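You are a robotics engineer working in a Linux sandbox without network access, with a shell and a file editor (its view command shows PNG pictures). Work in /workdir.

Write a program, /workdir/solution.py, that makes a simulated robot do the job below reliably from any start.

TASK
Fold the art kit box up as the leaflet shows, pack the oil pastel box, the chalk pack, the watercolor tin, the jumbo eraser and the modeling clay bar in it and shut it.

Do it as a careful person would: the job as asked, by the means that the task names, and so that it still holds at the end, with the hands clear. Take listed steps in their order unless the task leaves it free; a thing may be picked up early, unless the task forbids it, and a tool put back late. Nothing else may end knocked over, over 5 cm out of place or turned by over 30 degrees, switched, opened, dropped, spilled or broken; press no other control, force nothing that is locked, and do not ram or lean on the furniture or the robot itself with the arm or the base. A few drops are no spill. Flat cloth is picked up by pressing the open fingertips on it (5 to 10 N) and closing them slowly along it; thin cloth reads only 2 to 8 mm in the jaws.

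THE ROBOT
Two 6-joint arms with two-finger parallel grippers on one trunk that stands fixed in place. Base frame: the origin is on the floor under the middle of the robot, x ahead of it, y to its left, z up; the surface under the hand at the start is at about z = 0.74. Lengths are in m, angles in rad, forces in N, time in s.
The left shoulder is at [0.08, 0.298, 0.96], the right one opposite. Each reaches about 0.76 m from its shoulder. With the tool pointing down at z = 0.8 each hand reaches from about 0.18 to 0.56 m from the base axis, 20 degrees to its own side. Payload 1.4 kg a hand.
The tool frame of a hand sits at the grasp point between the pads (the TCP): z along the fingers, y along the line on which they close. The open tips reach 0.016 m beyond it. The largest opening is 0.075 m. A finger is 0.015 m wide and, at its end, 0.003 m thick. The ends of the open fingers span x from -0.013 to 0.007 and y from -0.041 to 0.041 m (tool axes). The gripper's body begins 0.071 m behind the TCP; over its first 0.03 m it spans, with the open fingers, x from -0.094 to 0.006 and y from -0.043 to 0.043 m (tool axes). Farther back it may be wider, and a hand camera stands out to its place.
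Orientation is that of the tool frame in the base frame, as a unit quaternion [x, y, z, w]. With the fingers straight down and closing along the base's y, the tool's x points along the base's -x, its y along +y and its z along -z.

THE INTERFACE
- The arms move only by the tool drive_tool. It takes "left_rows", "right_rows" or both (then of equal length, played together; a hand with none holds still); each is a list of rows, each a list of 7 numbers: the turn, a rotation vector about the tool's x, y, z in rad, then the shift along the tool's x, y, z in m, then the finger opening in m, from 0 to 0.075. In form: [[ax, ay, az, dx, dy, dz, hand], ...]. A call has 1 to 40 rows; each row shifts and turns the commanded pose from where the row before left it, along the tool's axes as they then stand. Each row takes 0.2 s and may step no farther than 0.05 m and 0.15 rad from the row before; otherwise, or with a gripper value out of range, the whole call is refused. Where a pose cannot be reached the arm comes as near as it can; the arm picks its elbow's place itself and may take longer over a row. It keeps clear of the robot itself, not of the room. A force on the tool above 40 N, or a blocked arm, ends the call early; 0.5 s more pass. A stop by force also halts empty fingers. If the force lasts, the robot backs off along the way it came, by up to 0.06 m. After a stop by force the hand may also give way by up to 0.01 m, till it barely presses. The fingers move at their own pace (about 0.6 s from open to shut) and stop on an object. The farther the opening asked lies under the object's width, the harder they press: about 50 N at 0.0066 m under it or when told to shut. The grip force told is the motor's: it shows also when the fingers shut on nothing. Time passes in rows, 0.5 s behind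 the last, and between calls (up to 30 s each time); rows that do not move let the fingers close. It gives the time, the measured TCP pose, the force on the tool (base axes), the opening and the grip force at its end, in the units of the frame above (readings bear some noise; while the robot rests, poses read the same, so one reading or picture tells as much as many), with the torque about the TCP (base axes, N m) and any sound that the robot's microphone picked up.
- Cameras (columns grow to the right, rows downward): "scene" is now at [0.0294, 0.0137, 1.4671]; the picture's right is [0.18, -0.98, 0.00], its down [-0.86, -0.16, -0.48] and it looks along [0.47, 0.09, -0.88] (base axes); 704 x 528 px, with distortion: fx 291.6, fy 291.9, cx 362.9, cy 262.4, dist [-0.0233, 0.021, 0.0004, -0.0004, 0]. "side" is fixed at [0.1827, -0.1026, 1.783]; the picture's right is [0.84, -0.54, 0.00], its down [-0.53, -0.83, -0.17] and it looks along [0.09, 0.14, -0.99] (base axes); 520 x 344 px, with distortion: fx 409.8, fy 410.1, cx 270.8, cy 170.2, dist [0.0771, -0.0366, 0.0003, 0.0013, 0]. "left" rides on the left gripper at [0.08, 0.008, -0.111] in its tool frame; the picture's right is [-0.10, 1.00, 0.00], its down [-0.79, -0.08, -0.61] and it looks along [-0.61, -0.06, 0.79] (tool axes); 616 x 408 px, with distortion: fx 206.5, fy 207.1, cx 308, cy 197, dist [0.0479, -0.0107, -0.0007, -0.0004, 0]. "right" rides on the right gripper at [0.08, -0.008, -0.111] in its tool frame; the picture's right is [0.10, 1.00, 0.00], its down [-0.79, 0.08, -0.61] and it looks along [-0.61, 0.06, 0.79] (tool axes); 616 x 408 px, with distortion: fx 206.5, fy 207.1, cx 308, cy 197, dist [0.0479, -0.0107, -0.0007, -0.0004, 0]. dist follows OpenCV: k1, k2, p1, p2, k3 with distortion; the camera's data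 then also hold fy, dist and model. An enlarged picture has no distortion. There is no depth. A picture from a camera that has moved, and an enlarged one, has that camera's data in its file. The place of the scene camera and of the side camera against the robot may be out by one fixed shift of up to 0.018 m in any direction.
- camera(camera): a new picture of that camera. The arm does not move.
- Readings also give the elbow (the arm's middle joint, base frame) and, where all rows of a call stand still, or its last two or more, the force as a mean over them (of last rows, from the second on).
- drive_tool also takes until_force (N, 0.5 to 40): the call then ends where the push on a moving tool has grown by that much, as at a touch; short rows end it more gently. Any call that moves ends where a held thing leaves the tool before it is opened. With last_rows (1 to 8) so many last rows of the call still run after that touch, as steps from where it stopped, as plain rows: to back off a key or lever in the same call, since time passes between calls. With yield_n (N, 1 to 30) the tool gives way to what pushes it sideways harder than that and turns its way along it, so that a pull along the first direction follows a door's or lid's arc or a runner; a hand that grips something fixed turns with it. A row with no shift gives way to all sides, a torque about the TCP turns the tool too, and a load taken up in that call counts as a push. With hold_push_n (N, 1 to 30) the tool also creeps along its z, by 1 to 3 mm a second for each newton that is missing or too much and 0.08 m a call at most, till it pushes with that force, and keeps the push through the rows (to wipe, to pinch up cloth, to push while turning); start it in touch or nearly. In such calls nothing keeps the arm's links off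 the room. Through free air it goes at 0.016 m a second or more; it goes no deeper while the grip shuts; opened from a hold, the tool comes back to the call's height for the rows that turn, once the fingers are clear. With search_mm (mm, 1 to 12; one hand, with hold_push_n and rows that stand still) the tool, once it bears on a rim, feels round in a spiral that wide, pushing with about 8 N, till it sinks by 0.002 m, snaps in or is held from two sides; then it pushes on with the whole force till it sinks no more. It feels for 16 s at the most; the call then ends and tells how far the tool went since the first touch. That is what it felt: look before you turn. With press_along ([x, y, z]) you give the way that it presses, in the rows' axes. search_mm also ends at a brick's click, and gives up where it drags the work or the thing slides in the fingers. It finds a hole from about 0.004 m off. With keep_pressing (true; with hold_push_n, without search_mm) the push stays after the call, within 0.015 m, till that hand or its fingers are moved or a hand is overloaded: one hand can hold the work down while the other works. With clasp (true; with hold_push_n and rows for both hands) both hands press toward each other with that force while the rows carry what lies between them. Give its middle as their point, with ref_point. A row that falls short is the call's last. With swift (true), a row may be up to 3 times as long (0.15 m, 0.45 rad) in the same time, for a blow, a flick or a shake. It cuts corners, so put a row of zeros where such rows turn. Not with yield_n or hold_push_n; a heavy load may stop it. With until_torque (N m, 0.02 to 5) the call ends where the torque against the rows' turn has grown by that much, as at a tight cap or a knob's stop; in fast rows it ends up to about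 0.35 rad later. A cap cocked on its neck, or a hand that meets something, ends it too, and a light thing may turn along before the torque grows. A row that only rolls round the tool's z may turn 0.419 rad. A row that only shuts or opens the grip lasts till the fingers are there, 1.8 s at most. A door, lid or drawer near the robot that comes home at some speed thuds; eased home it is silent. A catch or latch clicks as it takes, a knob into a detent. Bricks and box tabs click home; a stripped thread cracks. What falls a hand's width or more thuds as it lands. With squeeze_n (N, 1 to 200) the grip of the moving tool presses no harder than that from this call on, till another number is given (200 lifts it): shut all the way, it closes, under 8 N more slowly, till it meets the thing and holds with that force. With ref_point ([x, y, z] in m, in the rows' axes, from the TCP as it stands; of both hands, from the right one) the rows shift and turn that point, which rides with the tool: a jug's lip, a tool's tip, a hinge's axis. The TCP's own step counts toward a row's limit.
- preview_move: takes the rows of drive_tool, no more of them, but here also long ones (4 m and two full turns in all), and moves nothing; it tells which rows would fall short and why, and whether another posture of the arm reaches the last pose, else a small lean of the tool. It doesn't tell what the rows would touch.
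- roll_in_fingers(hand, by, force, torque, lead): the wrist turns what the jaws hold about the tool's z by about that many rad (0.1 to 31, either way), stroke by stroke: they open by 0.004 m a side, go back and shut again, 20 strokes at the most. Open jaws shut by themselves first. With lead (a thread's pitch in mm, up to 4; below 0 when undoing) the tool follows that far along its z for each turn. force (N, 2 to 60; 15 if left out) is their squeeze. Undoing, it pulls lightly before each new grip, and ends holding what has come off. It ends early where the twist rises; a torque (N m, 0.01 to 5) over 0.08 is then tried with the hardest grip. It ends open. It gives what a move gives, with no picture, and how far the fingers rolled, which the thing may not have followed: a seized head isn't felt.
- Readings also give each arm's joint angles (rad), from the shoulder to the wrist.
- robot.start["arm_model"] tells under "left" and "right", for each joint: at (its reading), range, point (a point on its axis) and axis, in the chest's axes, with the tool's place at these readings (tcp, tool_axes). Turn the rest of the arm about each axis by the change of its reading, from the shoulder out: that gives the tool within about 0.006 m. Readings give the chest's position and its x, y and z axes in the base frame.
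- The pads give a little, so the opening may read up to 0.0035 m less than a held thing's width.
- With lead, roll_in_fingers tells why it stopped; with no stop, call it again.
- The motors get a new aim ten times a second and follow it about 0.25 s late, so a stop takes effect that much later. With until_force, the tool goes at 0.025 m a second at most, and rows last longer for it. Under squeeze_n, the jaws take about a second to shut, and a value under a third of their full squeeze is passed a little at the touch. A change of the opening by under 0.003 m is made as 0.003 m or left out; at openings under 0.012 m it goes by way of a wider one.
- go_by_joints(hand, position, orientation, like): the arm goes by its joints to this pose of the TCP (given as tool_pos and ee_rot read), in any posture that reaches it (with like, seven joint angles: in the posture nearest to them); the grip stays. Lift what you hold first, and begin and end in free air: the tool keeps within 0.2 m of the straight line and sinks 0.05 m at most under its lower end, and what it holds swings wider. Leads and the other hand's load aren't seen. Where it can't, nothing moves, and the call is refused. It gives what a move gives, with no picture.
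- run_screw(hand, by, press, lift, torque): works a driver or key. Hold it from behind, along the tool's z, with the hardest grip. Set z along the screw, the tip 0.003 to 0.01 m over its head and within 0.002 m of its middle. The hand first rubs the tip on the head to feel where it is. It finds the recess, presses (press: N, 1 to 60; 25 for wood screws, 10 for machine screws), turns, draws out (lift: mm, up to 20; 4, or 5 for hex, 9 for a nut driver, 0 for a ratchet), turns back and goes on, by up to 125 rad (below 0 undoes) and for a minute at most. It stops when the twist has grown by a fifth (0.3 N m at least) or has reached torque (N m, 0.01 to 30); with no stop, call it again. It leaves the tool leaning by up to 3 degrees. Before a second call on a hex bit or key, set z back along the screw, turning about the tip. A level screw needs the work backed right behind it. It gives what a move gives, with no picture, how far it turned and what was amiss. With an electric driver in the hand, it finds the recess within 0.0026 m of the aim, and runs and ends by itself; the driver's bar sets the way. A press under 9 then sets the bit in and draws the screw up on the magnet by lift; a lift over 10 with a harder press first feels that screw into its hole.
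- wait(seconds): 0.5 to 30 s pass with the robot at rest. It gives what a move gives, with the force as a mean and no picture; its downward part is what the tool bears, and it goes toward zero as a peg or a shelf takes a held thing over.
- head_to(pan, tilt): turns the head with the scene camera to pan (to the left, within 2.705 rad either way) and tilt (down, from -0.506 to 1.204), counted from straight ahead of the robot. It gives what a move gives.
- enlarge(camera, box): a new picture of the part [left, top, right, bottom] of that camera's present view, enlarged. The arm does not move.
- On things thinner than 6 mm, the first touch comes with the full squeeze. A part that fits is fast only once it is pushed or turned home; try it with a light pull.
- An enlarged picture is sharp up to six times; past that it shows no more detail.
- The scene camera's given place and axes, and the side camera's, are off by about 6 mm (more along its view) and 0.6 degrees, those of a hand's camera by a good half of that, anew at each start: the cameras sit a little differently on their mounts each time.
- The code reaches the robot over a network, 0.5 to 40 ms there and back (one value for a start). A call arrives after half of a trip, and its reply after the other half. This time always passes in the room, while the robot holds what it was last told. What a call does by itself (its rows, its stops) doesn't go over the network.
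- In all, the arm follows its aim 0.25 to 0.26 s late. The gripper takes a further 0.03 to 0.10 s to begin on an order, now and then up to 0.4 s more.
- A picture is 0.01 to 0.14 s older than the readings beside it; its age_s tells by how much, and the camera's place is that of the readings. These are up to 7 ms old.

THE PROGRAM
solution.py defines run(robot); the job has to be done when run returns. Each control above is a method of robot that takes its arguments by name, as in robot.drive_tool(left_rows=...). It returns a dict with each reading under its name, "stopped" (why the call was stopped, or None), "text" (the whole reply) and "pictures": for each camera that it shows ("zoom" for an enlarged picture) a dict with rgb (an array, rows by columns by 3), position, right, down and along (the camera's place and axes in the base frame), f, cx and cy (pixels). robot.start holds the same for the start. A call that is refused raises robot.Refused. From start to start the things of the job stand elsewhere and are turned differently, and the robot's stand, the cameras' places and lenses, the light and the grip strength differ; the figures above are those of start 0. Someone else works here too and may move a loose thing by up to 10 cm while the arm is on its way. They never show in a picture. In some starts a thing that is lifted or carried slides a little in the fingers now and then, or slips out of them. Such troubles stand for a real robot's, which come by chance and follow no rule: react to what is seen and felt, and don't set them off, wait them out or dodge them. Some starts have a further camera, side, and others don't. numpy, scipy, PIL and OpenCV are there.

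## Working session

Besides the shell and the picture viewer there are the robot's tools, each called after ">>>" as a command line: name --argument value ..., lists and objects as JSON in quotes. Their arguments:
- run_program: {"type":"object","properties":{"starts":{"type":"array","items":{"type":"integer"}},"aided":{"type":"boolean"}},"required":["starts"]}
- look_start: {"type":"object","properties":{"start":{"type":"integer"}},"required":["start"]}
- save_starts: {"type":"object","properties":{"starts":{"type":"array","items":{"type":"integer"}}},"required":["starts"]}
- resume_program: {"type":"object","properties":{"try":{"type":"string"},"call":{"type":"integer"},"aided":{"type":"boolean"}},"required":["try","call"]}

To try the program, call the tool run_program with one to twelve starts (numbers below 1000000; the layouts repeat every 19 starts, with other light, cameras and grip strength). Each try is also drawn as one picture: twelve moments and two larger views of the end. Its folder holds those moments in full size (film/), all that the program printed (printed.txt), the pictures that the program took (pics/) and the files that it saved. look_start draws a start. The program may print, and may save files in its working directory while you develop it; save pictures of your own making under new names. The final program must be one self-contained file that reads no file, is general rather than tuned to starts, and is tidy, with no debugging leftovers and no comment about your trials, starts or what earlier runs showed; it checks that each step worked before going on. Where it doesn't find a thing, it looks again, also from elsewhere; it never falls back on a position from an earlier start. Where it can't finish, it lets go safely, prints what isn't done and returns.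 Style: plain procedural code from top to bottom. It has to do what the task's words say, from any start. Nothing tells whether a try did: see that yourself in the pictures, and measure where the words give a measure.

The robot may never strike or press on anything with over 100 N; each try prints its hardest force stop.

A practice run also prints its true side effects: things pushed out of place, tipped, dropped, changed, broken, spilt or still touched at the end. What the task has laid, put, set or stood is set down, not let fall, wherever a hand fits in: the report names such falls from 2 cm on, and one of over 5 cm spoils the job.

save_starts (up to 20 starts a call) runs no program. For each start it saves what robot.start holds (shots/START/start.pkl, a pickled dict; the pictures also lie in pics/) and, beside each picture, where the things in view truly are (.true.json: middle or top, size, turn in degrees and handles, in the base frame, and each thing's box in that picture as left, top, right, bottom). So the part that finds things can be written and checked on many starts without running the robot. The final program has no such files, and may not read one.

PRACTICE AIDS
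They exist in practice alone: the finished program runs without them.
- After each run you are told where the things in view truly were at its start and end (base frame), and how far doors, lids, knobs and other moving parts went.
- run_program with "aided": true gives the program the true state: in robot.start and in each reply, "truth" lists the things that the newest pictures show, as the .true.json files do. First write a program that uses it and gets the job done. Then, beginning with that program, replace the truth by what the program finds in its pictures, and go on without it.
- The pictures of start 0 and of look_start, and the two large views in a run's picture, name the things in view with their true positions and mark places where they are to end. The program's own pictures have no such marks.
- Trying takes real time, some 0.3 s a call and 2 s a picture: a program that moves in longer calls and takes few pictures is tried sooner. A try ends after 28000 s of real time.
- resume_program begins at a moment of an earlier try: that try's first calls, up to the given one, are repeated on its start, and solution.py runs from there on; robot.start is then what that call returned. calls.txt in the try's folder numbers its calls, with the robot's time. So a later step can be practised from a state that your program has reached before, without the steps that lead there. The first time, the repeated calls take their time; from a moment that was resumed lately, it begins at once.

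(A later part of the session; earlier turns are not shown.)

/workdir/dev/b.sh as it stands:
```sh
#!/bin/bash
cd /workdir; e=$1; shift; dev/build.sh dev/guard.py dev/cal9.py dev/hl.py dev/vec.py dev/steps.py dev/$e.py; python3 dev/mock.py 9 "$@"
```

```bash
cd /workdir; ls; ls src dev; wc -l src/*.py; cat src/b.sh; cat src/a_arm.py src/b_box.py
```

```text
__pycache__
dev
pics
runs
shots
solution.py
src
start0
dev:
armfit.py
at.py
b.sh
blocked.py
build.sh
bundle.py
cal9.py
e1.py
e10.py
e11.py
e12.py
e2.py
e3.py
e4.py
e5.py
e6.py
e7.py
e8.py
e9.py
f1.py
fitcam.py
guard.npy
guard.py
guardfit.py
guardfit2.py
guardfit3.py
hl.py
kin.py
kp.py
kpfit.py
lg.py
lib.py
mock.py
o.sh
peek.sh
scan.py
steps.py
top.py
tq.py
vec.py
viz.py
zooms.sh

src:
a_arm.py
b.sh
b_box.py
c_move.py
e_fold.py
x1.py
x2.py
x3.py
x4.py
z_dev.py
  158 src/a_arm.py
   67 src/b_box.py
  255 src/c_move.py
  210 src/e_fold.py
    5 src/x1.py
    8 src/x2.py
   32 src/x3.py
   36 src/x4.py
   85 src/z_dev.py
  856 total
#!/bin/bash
cd /workdir; e=$1; shift; cat src/a_arm.py src/b_box.py src/c_move.py src/e_fold.py src/z_dev.py src/$e.py > solution.py; python3 -m py_compile solution.py && python3 dev/mock.py 9 "$@"
import numpy as np
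from scipy.spatial import cKDTree
from scipy.spatial.distance import cdist
from scipy.spatial.transform import Rotation

# ---------------------------------------------------------------- the arms

HANDS = ('left', 'right')
OTHER = {'left': 'right', 'right': 'left'}
SIGN = {'left': np.array([-1, 1, 1, 1, -1, -1.]), 'right': np.ones(6)}
ROOT = {'left': np.array([0.06, 0.3, 0.96]), 'right': np.array([0.06, -0.3, 0.96])}
LOW = np.array([-2.583, -1.536, 0.035, -1.536, 0.035, -2.059])
HIGH = np.array([3.019, 2.059, 3.054, 1.536, 3.107, 2.059])
WRIST_TO_TCP = np.array([0.044, 0, 0.1663])
STIFFNESS = np.array([80, 80, 80, 10, 10.5, 10])            # of the joints' drives, N m / rad
FLEX = np.radians([0.05, 0.05, 0.06, 0.4, 0.4, 0.4])        # give beyond the encoders, rad / N m
LAG = np.radians([0.32, 0.8, 0.55, 0.45, 0.45, 0.42])       # by which friction holds a joint back
TIP = np.array([0.001, 0, 0.016])                           # end of the shut fingers, tool axes
U, V, Z = np.eye(3)

# Balls that fill an arm: link (0 tool, 1 wrist, 2 forearm, 3 upper arm), middle and radius in mm, and
# 1 if there is a mirrored twin, 2 if both ride on the fingers.
BALLS = np.array([
    (0, 4, 4, 14, 5, 2), (0, 3, 2, -15, 6, 2), (0, 6, 6, -35, 9, 2), (0, -33, -1, -32, 11, 2),
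    (0, -99, 7, -65, 6, 2), (0, 8, 19, -59, 5, 2), (0, -91, 44, -70, 7, 1), (0, -45, 51, -70, 10, 1),
    (0, 0, 46, -67, 5, 1), (0, -44, 0, -100, 26, 0), (0, -46, 0, -159, 36, 0), (0, 92, 0, -122, 17, 0),
    (0, 52, 0, -113, 15, 0), (1, -2, 0, 14, 53, 0), (1, 14, 0, 68, 29, 0), (1, -74, 0, 85, 30, 0),
    (1, -68, 0, 53, 36, 0), (1, -84, 19, 79, 18, 1), (1, -40, 17, 99, 18, 1), (1, -39, 14, 23, 22, 1),
    (2, -68, 18, 228, 35, 1), (2, -58, 0, 180, 40, 0), (2, -60, 0, 120, 37, 0), (2, -58, 0, 60, 40, 0),
    (2, -40, 0, 5, 48, 0), (2, -2, 0, 6, 66, 0), (3, 0, 0, 170, 48, 0), (3, 0, 0, 90, 48, 0)], float)
MIRROR = np.r_[np.ones(len(BALLS)), -np.ones((BALLS[:, 5] > 0).sum())]
BALLS = np.r_[BALLS, BALLS[BALLS[:, 5] > 0]]
RADII = BALLS[:, 4] / 1000


def turn(axis, angle):
    """Rotation matrices about a coordinate axis (0, 1 or 2)."""
    c, s = np.cos(angle), np.sin(angle)
    i, j = (axis + 1) % 3, (axis + 2) % 3
    R = np.zeros(np.shape(angle) + (3, 3))
    R[..., axis, axis] = 1
    R[..., i, i] = R[..., j, j] = c
    R[..., i, j], R[..., j, i] = -s, s
    return R


def pose(R, p):
    T = np.zeros(np.shape(R)[:-2] + (4, 4))
    T[..., :3, :3], T[..., :3, 3], T[..., 3, 3] = R, p, 1
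    return T


def carry(T, p):
    """Points p, given in the frame T, in the frame that T is given in."""
    return (T[..., :3, :3] @ np.asarray(p, float)[..., None])[..., 0] + T[..., :3, 3]


def unit(v):
    return np.asarray(v, float) / np.linalg.norm(v, axis=-1, keepdims=True)


def swing(degrees, start, toward=Z):
    """The direction `start`, turned by so many degrees toward another, square to it."""
    a = np.radians(degrees)
    return np.cos(a) * np.asarray(start, float) + np.sin(a) * np.asarray(toward, float)


def heading(degrees):
    return swing(degrees, U, V)


def axes(z, x):
    """Tool axes with the fingers along z and x as near to the given one as can be."""
    z = unit(z)
    y = unit(np.cross(z, x))
    return np.stack([np.cross(y, z), y, np.broadcast_to(z, y.shape)], -1)


def chain(hand, q):
    """For joint angles q: a point on each joint's axis, the axes, and the tool's pose."""
    a = q * SIGN[hand]
    R1 = turn(2, a[..., 0])
    R2 = R1 @ turn(1, a[..., 1])
    R3 = R2 @ turn(1, a[..., 2])
    R4 = R3 @ turn(1, a[..., 3])
    R5 = R4 @ turn(0, SIGN[hand][4] * (q[..., 4] - np.pi / 2))
    R6 = R5 @ turn(2, a[..., 5])
    shoulder = ROOT[hand] + R1 @ [0.02, 0, 0]
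    elbow = shoulder + R2 @ [0, 0, 0.264]
    bend = elbow + R3 @ [-0.06, 0, 0.245]
    wrist = bend + R4 @ [0, 0, 0.074]
    points = np.stack([ROOT[hand] + 0 * wrist, shoulder, elbow, bend, wrist, wrist], -2)
    lines = np.stack([R1[..., 2], R1[..., 1], R1[..., 1], R1[..., 1], R4[..., 0], R5[..., 2]], -2)
    return points, lines * SIGN[hand][:, None], pose(R6, wrist + R6 @ WRIST_TO_TCP)


def tool_at(hand, q):
    return chain(hand, q)[2]


def joints_for(hand, T):
    """Joint angles, elbow up, for tool poses T; the arm is straight where it cannot reach."""
    R = T[..., :3, :3]
    w = T[..., :3, 3] - R @ WRIST_TO_TCP - ROOT[hand]
    yaw = np.arctan2(w[..., 1], w[..., 0])
    M = turn(2, -yaw) @ R
    pitch = np.arctan2(M[..., 0, 2], M[..., 2, 2]) % (2 * np.pi)
    r = np.hypot(w[..., 0], w[..., 1]) - 0.02 - 0.074 * np.sin(pitch)
    z = w[..., 2] - 0.074 * np.cos(pitch)
    upper, fore = 0.264, np.hypot(0.245, 0.06)
    b = np.arccos(np.clip((r * r + z * z - upper ** 2 - fore ** 2) / (2 * upper * fore), -1, 1))
    q2 = np.arctan2(r, z) - np.arctan2(fore * np.sin(b), upper + fore * np.cos(b))
    q3 = b + np.arctan2(0.06, 0.245)
    q = np.stack([yaw, q2, q3, pitch - q2 - q3, -np.arcsin(np.clip(M[..., 1, 2], -1, 1)),
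                  np.arctan2(M[..., 1, 0], M[..., 1, 1])], -1)
    return q * SIGN[hand] + [0, 0, 0, 0, np.pi / 2, 0]


def margin(q):
    """How far (rad) the joints are from their limits and from a straight arm."""
    return np.minimum(np.minimum(q - LOW, HIGH - q).min(-1), (q[..., 2] - 0.39) / 2)


def weight_torques(hand, q):
    points, lines, T = chain(hand, q)
    middles = np.stack([(points[..., k, :] + points[..., k + 1, :]) / 2 for k in (1, 2, 3, 4)]
                       + [carry(T, [-0.044, 0, -0.09])], -2)
    masses = np.array([1.24, 0.85, 0.46, 0.35, 0.65]) * (np.arange(6)[:, None] <= np.arange(1, 6))
    moments = np.cross(middles[..., None, :, :] - points[..., None, :], -9.81 * Z)
    return np.einsum('jk,...jki,...ji->...j', masses, moments, lines)


def push_torques(hand, q, at, force):
    points, lines, T = chain(hand, q)
    return (np.cross(lines, carry(T, at)[..., None, :] - points) * force[..., None, :]).sum(-1)


def balls(hand, q, opening):
    """Middles of the balls that fill the arm."""
    points, _, T = chain(hand, q)
    R1, pitch = turn(2, SIGN[hand][0] * q[..., 0]), np.cumsum(q[..., 1:4], -1)
    links = np.stack([T] + [pose(R1 @ turn(1, pitch[..., k - 1]), points[..., k, :]) for k in (3, 2, 1)], -3)
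    c = np.broadcast_to(BALLS[:, 1:4] / 1000, q.shape[:-1] + (len(BALLS), 3)).copy()
    c[..., 1] = (c[..., 1] + (BALLS[:, 5] == 2) * np.asarray(opening)[..., None] / 2) * MIRROR
    return carry(links[..., BALLS[:, 0].astype(int), :, :], c)


def trunk_gap(c):
    """Room between an arm's balls and the robot's own stand."""
    dx, dz = c[..., 0] - 0.165, c[..., 2] - 0.872
    return (np.where((dx > 0) & (dz > 0), np.hypot(dx, dz), np.maximum(dx, dz)) - RADII).min(-1)


def arm_gap(a, b):
    """Room between each arm posture in a and all of the other arm's postures in b."""
    d = cdist(a.reshape(-1, 3), b.reshape(-1, 3)) - np.tile(RADII, len(b))
    return (d.min(1).reshape(len(a), -1) - RADII).min(1) + 0.008


# ---------------------------------------------------------------- the box
# Box frame: origin under the middle of the floor, u along the front wall and away from the robot,
# v toward the front wall, z up. Lengths in this frame are in mm.

CARD = 3.0
SIDE_U, FRONT_V, EAR_V, WALL = 111.2, 91.6, 88.2, 53.1


def mirrored(half):
    return half + [(-u, v) for u, v in half[::-1]]


def blank():
    """Panels of the flat blank: name -> (parent, point on the crease, way out from it, outline)."""
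    panels = {
        'floor': (None, (0, 0), U, mirrored([(111.2, -91.6), (111.2, 91.6)])),
        'front': ('floor', (0, 91.6), V, mirrored([(112, 91.6), (112, 144.7)])),
        'top': ('front', (0, 144.7), V, mirrored([(108.5, 144.7), (108.5, 151.1)])),
        'inner': ('top', (0, 151.1), V, mirrored([(108.3, 151.1), (105.5, 201.3), (78, 201.3), (76.5, 204.3),
                                                  (45.5, 204.3), (44, 201.3)])),
        'back': ('floor', (0, -91.6), -V, mirrored([(111, -144.8), (111, -91.6)])),
        'lid': ('back', (0, -144.8), -V, mirrored([(107, -317.5), (107, -144.8)])),
        'flap': ('lid', (0, -317.5), -V, mirrored([(90.3, -361.7), (102, -317.5)]))}
    for side, s in (('far', 1), ('near', -1)):
        wall = [(111.2, -88.2), (163.8, -88.2), (163.8, 88.2), (111.2, 88.2)]
        wing = [(107, -310), (151.5, -293), (151.5, -200), (139, -177), (127, -161), (117, -154), (107, -151)]
        ear = [(114.5, 88.2), (162.3, 88.2), (162.3, 127), (152, 147.5), (114.5, 147.5)]
        panels[side] = ('floor', (s * 111.2, 0), s * U, [(s * u, v) for u, v in wall])
        panels[side + ' wing'] = ('lid', (s * 107, 0), s * U, [(s * u, v) for u, v in wing])
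        for end, e in (('front', 1), ('back', -1)):
            panels[f'{side} {end}'] = (side, (0, e * 88.2), e * V, [(s * u, e * v) for u, v in ear])
    return panels


PANELS = blank()


def panel_frames(angles):
    """For crease angles in degrees: where each panel has gone from the flat blank, in the box frame."""
    frames = {}
    for name, (parent, point, out, _) in PANELS.items():
        R = Rotation.from_rotvec(np.radians(angles.get(name, 0)) * np.cross(out, Z)).as_matrix()
        hinge = np.array([*point, CARD / 2])
        frames[name] = frames[parent] @ pose(R, hinge - R @ hinge) if parent else np.eye(4)
    return frames


def inside(outline, points):
    a = np.array(outline, float)
    b = np.roll(a, -1, 0)
    u, v = points[..., :1], points[..., 1:2]
    spans = (a[:, 1] > v) != (b[:, 1] > v)
    cut = a[:, 0] + (v - a[:, 1]) * (b[:, 0] - a[:, 0]) / (b[:, 1] - a[:, 1] + 1e-9)
    return (spans & (u < cut)).sum(-1) % 2 == 1


def panel_points(name, step=8):
    a = np.array(PANELS[name][3], float)
    grid = np.mgrid[a[:, 0].min() + 1:a[:, 0].max():step, a[:, 1].min() + 1:a[:, 1].max():step].reshape(2, -1).T
    rim = [np.linspace(p, q, int(np.linalg.norm(q - p) / step) + 2) for p, q in zip(a, np.roll(a, -1, 0))]
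    flat = np.concatenate([grid[inside(a, grid)], *rim])
    return np.c_[flat, np.full(len(flat), CARD / 2)]


PANEL_POINTS = {name: panel_points(name) for name in PANELS}
```

```bash
cd /workdir; cat src/c_move.py
```

```text
# ---------------------------------------------------------------- moving
# A stop on a hand's way is a dict: the tool's true pose T, the opening w, and the force f that
# the tool point `at` is to exert there. The soft joints are told so much beyond it as that takes.

class Trouble(Exception):
    """A step did not go as it should."""


S = {}      # what is known: the robot, its last readings and commands, the box, the calibration


def stop(point, R, w=0, force=(0, 0, 0), finger=0):
    """The fingertip at a point (box frame); finger: +1 or -1 for the pad of one finger, 0 for the middle."""
    at = TIP + finger * w / 2000 * V
    T = pose(R, np.asarray(point, float) / 1000 - R @ at)
    return dict(T=S['box'] @ T, w=w / 1000, f=S['box'][:3, :3] @ np.asarray(force, float), at=at)


def stacked(path):
    return {k: np.array([p[k] for p in path]) for k in ('T', 'w', 'f', 'at')}


def joint_error(hand, q):
    """By how much the joints truly stand beyond their readings."""
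    return S['offset'][hand] + S['sag'][hand] * weight_torques(hand, q)


def joints_told(hand, p):
    q = joints_for(hand, p['T'])
    return q - joint_error(hand, q) + push_torques(hand, q, p['at'], p['f']) * (1 / STIFFNESS + FLEX)


def read_pose(hand):
    r = S['reading']
    return pose(Rotation.from_quat(r[hand + '_ee_rot']).as_matrix(), r[hand + '_tool_pos'])


def true_pose(hand):
    """Where the tool truly is, by the readings, the calibration and the load on the joints."""
    q = joints_for(hand, read_pose(hand))
    load = (joints_for(hand, S['told'][hand]) - q - LAG * S['slip'][hand]) * STIFFNESS
    return tool_at(hand, q + joint_error(hand, q) - FLEX * load)


def in_box(points):
    return carry(np.linalg.inv(S['box']), points) * 1000


def in_room(points):
    return carry(S['box'], np.asarray(points, float) / 1000)


def fingertip(hand):
    return in_box(carry(true_pose(hand), S['aim'][hand]['at']))


def start_from_reading(hand):
    S['told'][hand] = read_pose(hand)
    S['slip'][hand] = np.zeros(6)
    w = S['aim'][hand]['w'] if hand in S['aim'] else min(S['reading'][hand + '_gripper_width'], 0.075)
    S['aim'][hand] = dict(T=true_pose(hand), w=w, f=np.zeros(3), at=TIP)


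def call(name, **arguments):
    reply = getattr(S['robot'], name)(**arguments)
    if 'left_tool_pos' in reply:
        S['reading'] = reply
    return reply


def distance(A, B):
    return np.linalg.norm(A[:3, 3] - B[:3, 3]), Rotation.from_matrix(A[:3, :3].T @ B[:3, :3]).magnitude()


def between(A, B, t):
    spin = Rotation.from_matrix(A[:3, :3].T @ B[:3, :3]).as_rotvec()
    return pose(A[:3, :3] @ Rotation.from_rotvec(t * spin).as_matrix(), A[:3, 3] + t * (B[:3, 3] - A[:3, 3]))


def blend(a, b, t):
    p = {k: a[k] + (b[k] - a[k]) * t for k in ('w', 'f', 'at')}
    p['T'] = between(a['T'], b['T'], t)
    p['T'][:3, 3] += (1 - t) * carry(a['T'], a['at']) + t * carry(b['T'], b['at']) - carry(p['T'], p['at'])
    return p


def rows_for(poses, openings, start):
    steps = np.linalg.inv(np.array([start] + poses[:-1])) @ np.array(poses)
    spins = Rotation.from_matrix(steps[:, :3, :3]).as_rotvec()
    return np.c_[spins, steps[:, :3, 3], np.clip(openings, 0, 0.075)].tolist()


def go(paths, step=30, rest=0, **options):
    """Play the hands' paths (hand -> list of stops) together, so many mm a row at most."""
    count = max(len(path) for path in paths.values())
    aim, told, slip = ({h: S[k][h] for h in paths} for k in ('aim', 'told', 'slip'))
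    rows = []
    for i in range(count):
        begin, end = dict(aim), {h: path[min(i, len(path) - 1)] for h, path in paths.items()}
        parts = max(np.ceil(max(np.array([*distance(begin[h]['T'], end[h]['T']),
                                          np.linalg.norm(begin[h]['f'] - end[h]['f'])])
                                / [step / 1000, 0.125, 3])) for h in paths)
        for t in np.arange(1, max(parts, 1) + 1) / max(parts, 1):
            before = dict(told)
            for h in paths:
                p = blend(begin[h], end[h], t)
                moved = joints_for(h, p['T']) - joints_for(h, aim[h]['T'])
                slip[h] = np.clip(slip[h] + moved / 0.002, -1, 1)
                q = joints_told(h, p) + LAG * slip[h]
                if min(margin(q), margin(joints_for(h, p['T']))) < 0.005:
                    raise Trouble(f'the {h} hand cannot reach')
                aim[h], told[h] = p, tool_at(h, q)
            splits = int(max(max(np.array(distance(before[h], told[h])) / [0.0495, 0.149]) for h in paths)) + 1
            rows += [{h: (between(before[h], told[h], k / splits), aim[h], slip[h]) for h in paths}
                     for k in range(1, splits + 1)]
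    rows += rows[-1:] * rest
    for first in range(0, len(rows), 40):
        part = rows[first:first + 40]
        arguments = {h + '_rows': rows_for([row[h][0] for row in part], [row[h][1]['w'] for row in part],
                                           S['told'][h]) for h in paths}
        answer = S['robot'].preview_move(**arguments)['text']
        if 'fall short' in answer:
            raise Trouble('no way for the arms: ' + answer[:200])
        reply = call('drive_tool', **arguments, **options)
        for h in paths:
            S['told'][h], S['aim'][h], S['slip'][h] = part[-1][h]
        if reply['stopped']:
            for h in HANDS:
                start_from_reading(h)
            raise Trouble('stopped: ' + reply['stopped'])


def move(hand, *path, **options):
    go({hand: path}, **options)


def raised(p, mm, w=None):
    """The same stop, higher and with no push."""
    return dict(p, T=pose(np.eye(3), mm / 1000 * Z) @ p['T'], f=np.zeros(3), w=p['w'] if w is None else w / 1000)


def parked(hand, w=0):
    s = 1 if hand == 'left' else -1
    R = axes(swing(10, -Z, heading(s * 35)), -heading(s * 35))
    return dict(T=pose(R, [0.28, s * 0.46, 0.90]), w=w / 1000, f=np.zeros(3), at=TIP)


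def aloft(hand, p, height):
    """The stop raised to this height at least, as near to that as the joints allow."""
    p = raised(p, 1000 * max(height - carry(p['T'], TIP)[2], 0))
    q = np.clip(joints_for(hand, p['T']), LOW + [0.1, 0.1, 0.5, 0.1, 0.1, 0.05], HIGH - [0.1, 0.1, 0.1, 0.1, 0.1, 0.05])
    return dict(p, T=tool_at(hand, q))


def flight(hand, start, goal, height, count):
    """Up to a safe height, across by the joints, and down to the goal."""
    up, over = aloft(hand, start, height), aloft(hand, goal, height)
    q = np.linspace(joints_for(hand, up['T']), joints_for(hand, over['T']), count + 1)[1:]
    return [up] + [aloft(hand, dict(over, T=T), height) for T in tool_at(hand, q)] + [goal]


def least_gap(starts, paths):
    """Least room between the arms while they play these paths together."""
    count, c = max(len(path) for path in paths.values()), {}
    for h in HANDS:
        path = [starts[h]] + paths.get(h, [])
        p = stacked(path + path[-1:] * (count + 1 - len(path)))
        q = joints_told(h, p)
        c[h] = balls(h, np.linspace(q[:-1], q[1:], 4)[1:], np.maximum(p['w'][:-1], p['w'][1:]))
    apart = np.linalg.norm(c['left'][..., None, :] - c['right'][..., None, :, :], axis=-1)
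    return (apart - RADII - RADII[:, None]).min() + 0.008


def travel(goals, height=0.86):
    """Take hands (hand -> stop) through free air: together if there is room, else one after the other."""
    orders = [[goals]]
    for h in goals:
        mine, others = {h: goals[h]}, {k: goals[k] for k in goals if k != h}
        orders += [[mine, others], [{h: parked(h)}, others, mine]]
    rated = []
    for order in orders:
        now, legs, gap = dict(S['aim']), [], 1
        for leg in filter(None, order):
            turns = max(np.abs(joints_for(h, now[h]['T']) - joints_for(h, leg[h]['T'])).max() for h in leg)
            legs.append({h: flight(h, now[h], leg[h], height, int(turns / 0.1) + 1) for h in leg})
            gap = min(gap, least_gap(now, legs[-1]))
            now.update(leg)
        rated.append((min(gap, 0.02) - 0.001 * len(legs), legs))
    for paths in max(rated, key=lambda way: way[0])[1]:
        go(paths, step=45)


# ---------------------------------------------------------------- choosing postures

def box_cloud(*states, leave=('floor',)):
    """The panels that stand off the table, in each of these sets of crease angles, for distance queries."""
    points = [carry(frame, PANEL_POINTS[name]) for angles in states
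              for name, frame in panel_frames(angles).items() if name not in leave]
    points = np.concatenate(points)
    return cKDTree(in_room(np.r_[points[points[:, 2] > 8], [[0, 0, 2000]]]))


def room_along(hand, path):
    """Least joint margin and gap to the stand on a path, and the arm's balls as it is and as it is told."""
    p = stacked(path)
    q = np.array([joints_for(hand, p['T']), joints_told(hand, p)])
    c = balls(hand, q, p['w'])
    return margin(q).min(), trunk_gap(c).min(), c


def holds(hand, spots, force, cloud):
    """Ways to press the shut fingers on one of these spots (u, v, z, cost), the best first."""
    tilts = [-Z] + [swing(t, -Z, heading(a)) for t in (8, 16, 24, 32, 40) for a in range(0, 360, 30)]
    R = np.array([axes(z, heading(a)) for z in tilts for a in range(0, 360, 20)])
    R, spot = np.tile(R, (len(spots), 1, 1)), np.repeat(np.array(spots, float), len(R), 0)
    p = dict(T=S['box'] @ pose(R, spot[:, :3] / 1000 - R @ TIP), f=S['box'][:3, :3] @ force, at=TIP)
    q = np.array([joints_for(hand, p['T']), joints_told(hand, p)])
    room = margin(q).min(0)
    beyond = np.linalg.norm(np.diff(tool_at(hand, q)[..., :3, 3], axis=0)[0], axis=1)
    cost = spot[:, 3] + 10 * beyond + 5 * np.maximum(0.25 - room, 0)
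    good = np.flatnonzero((room > 0.1) & (beyond < 0.1))
    good = good[np.argsort(cost[good])]
    c = balls(hand, q[:, good], 0)
    over_table = (c[0, :, :, 2] - RADII)[:, BALLS[:, 3] != 14].min(1) - S['box'][2, 3]
    off_box = (cloud.query(c[0], distance_upper_bound=0.1)[0] - RADII).min(1)
    free = (trunk_gap(c).min(0) > 0.02) & (over_table > 0.015) & (off_box > 0.012)
    return dict(R=R[good[free]], spot=spot[good[free], :3], cost=cost[good[free]], balls=c[:, free])


def choose(ways, spots, force, cloud):
    """Of these ways (cost, hand, stops) the best one, with a hold of the other hand that keeps clear."""
    rated = []
    for cost, hand, tag in ways:
        room, gap, c = room_along(hand, tag['near'] + tag['push'][-1:] + tag['fold'] + tag['leave'][-1:])
        if room > 0.03 and gap > 0.008:
            rated.append((cost + 10 * max(0.15 - room, 0) + 100 * max(0.02 - gap, 0), hand, c, tag))
    best, options = (np.inf,), {}
    for cost, hand, c, tag in sorted(rated, key=lambda way: way[0])[:40]:
        if hand not in options:
            options[hand] = holds(OTHER[hand], spots, force, cloud)
        hold = options[hand]
        for first in range(0, min(len(hold['cost']), 3000), 300):
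            part = slice(first, first + 300)
            if cost + hold['cost'][first] > best[0]:
                break
            gap = np.minimum(arm_gap(hold['balls'][0, part], c[0]), arm_gap(hold['balls'][1, part], c[1]))
            total = cost + hold['cost'][part] + 100 * np.maximum(0.022 - gap, 0) + 1e3 * (gap < 0.01)
            k = total.argmin()
            if total[k] < best[0]:
                best = (total[k], hand, tag, hold['spot'][first + k], hold['R'][first + k], gap[k])
    if best[0] > 1e3:
        raise Trouble('no posture found')
    return best
```

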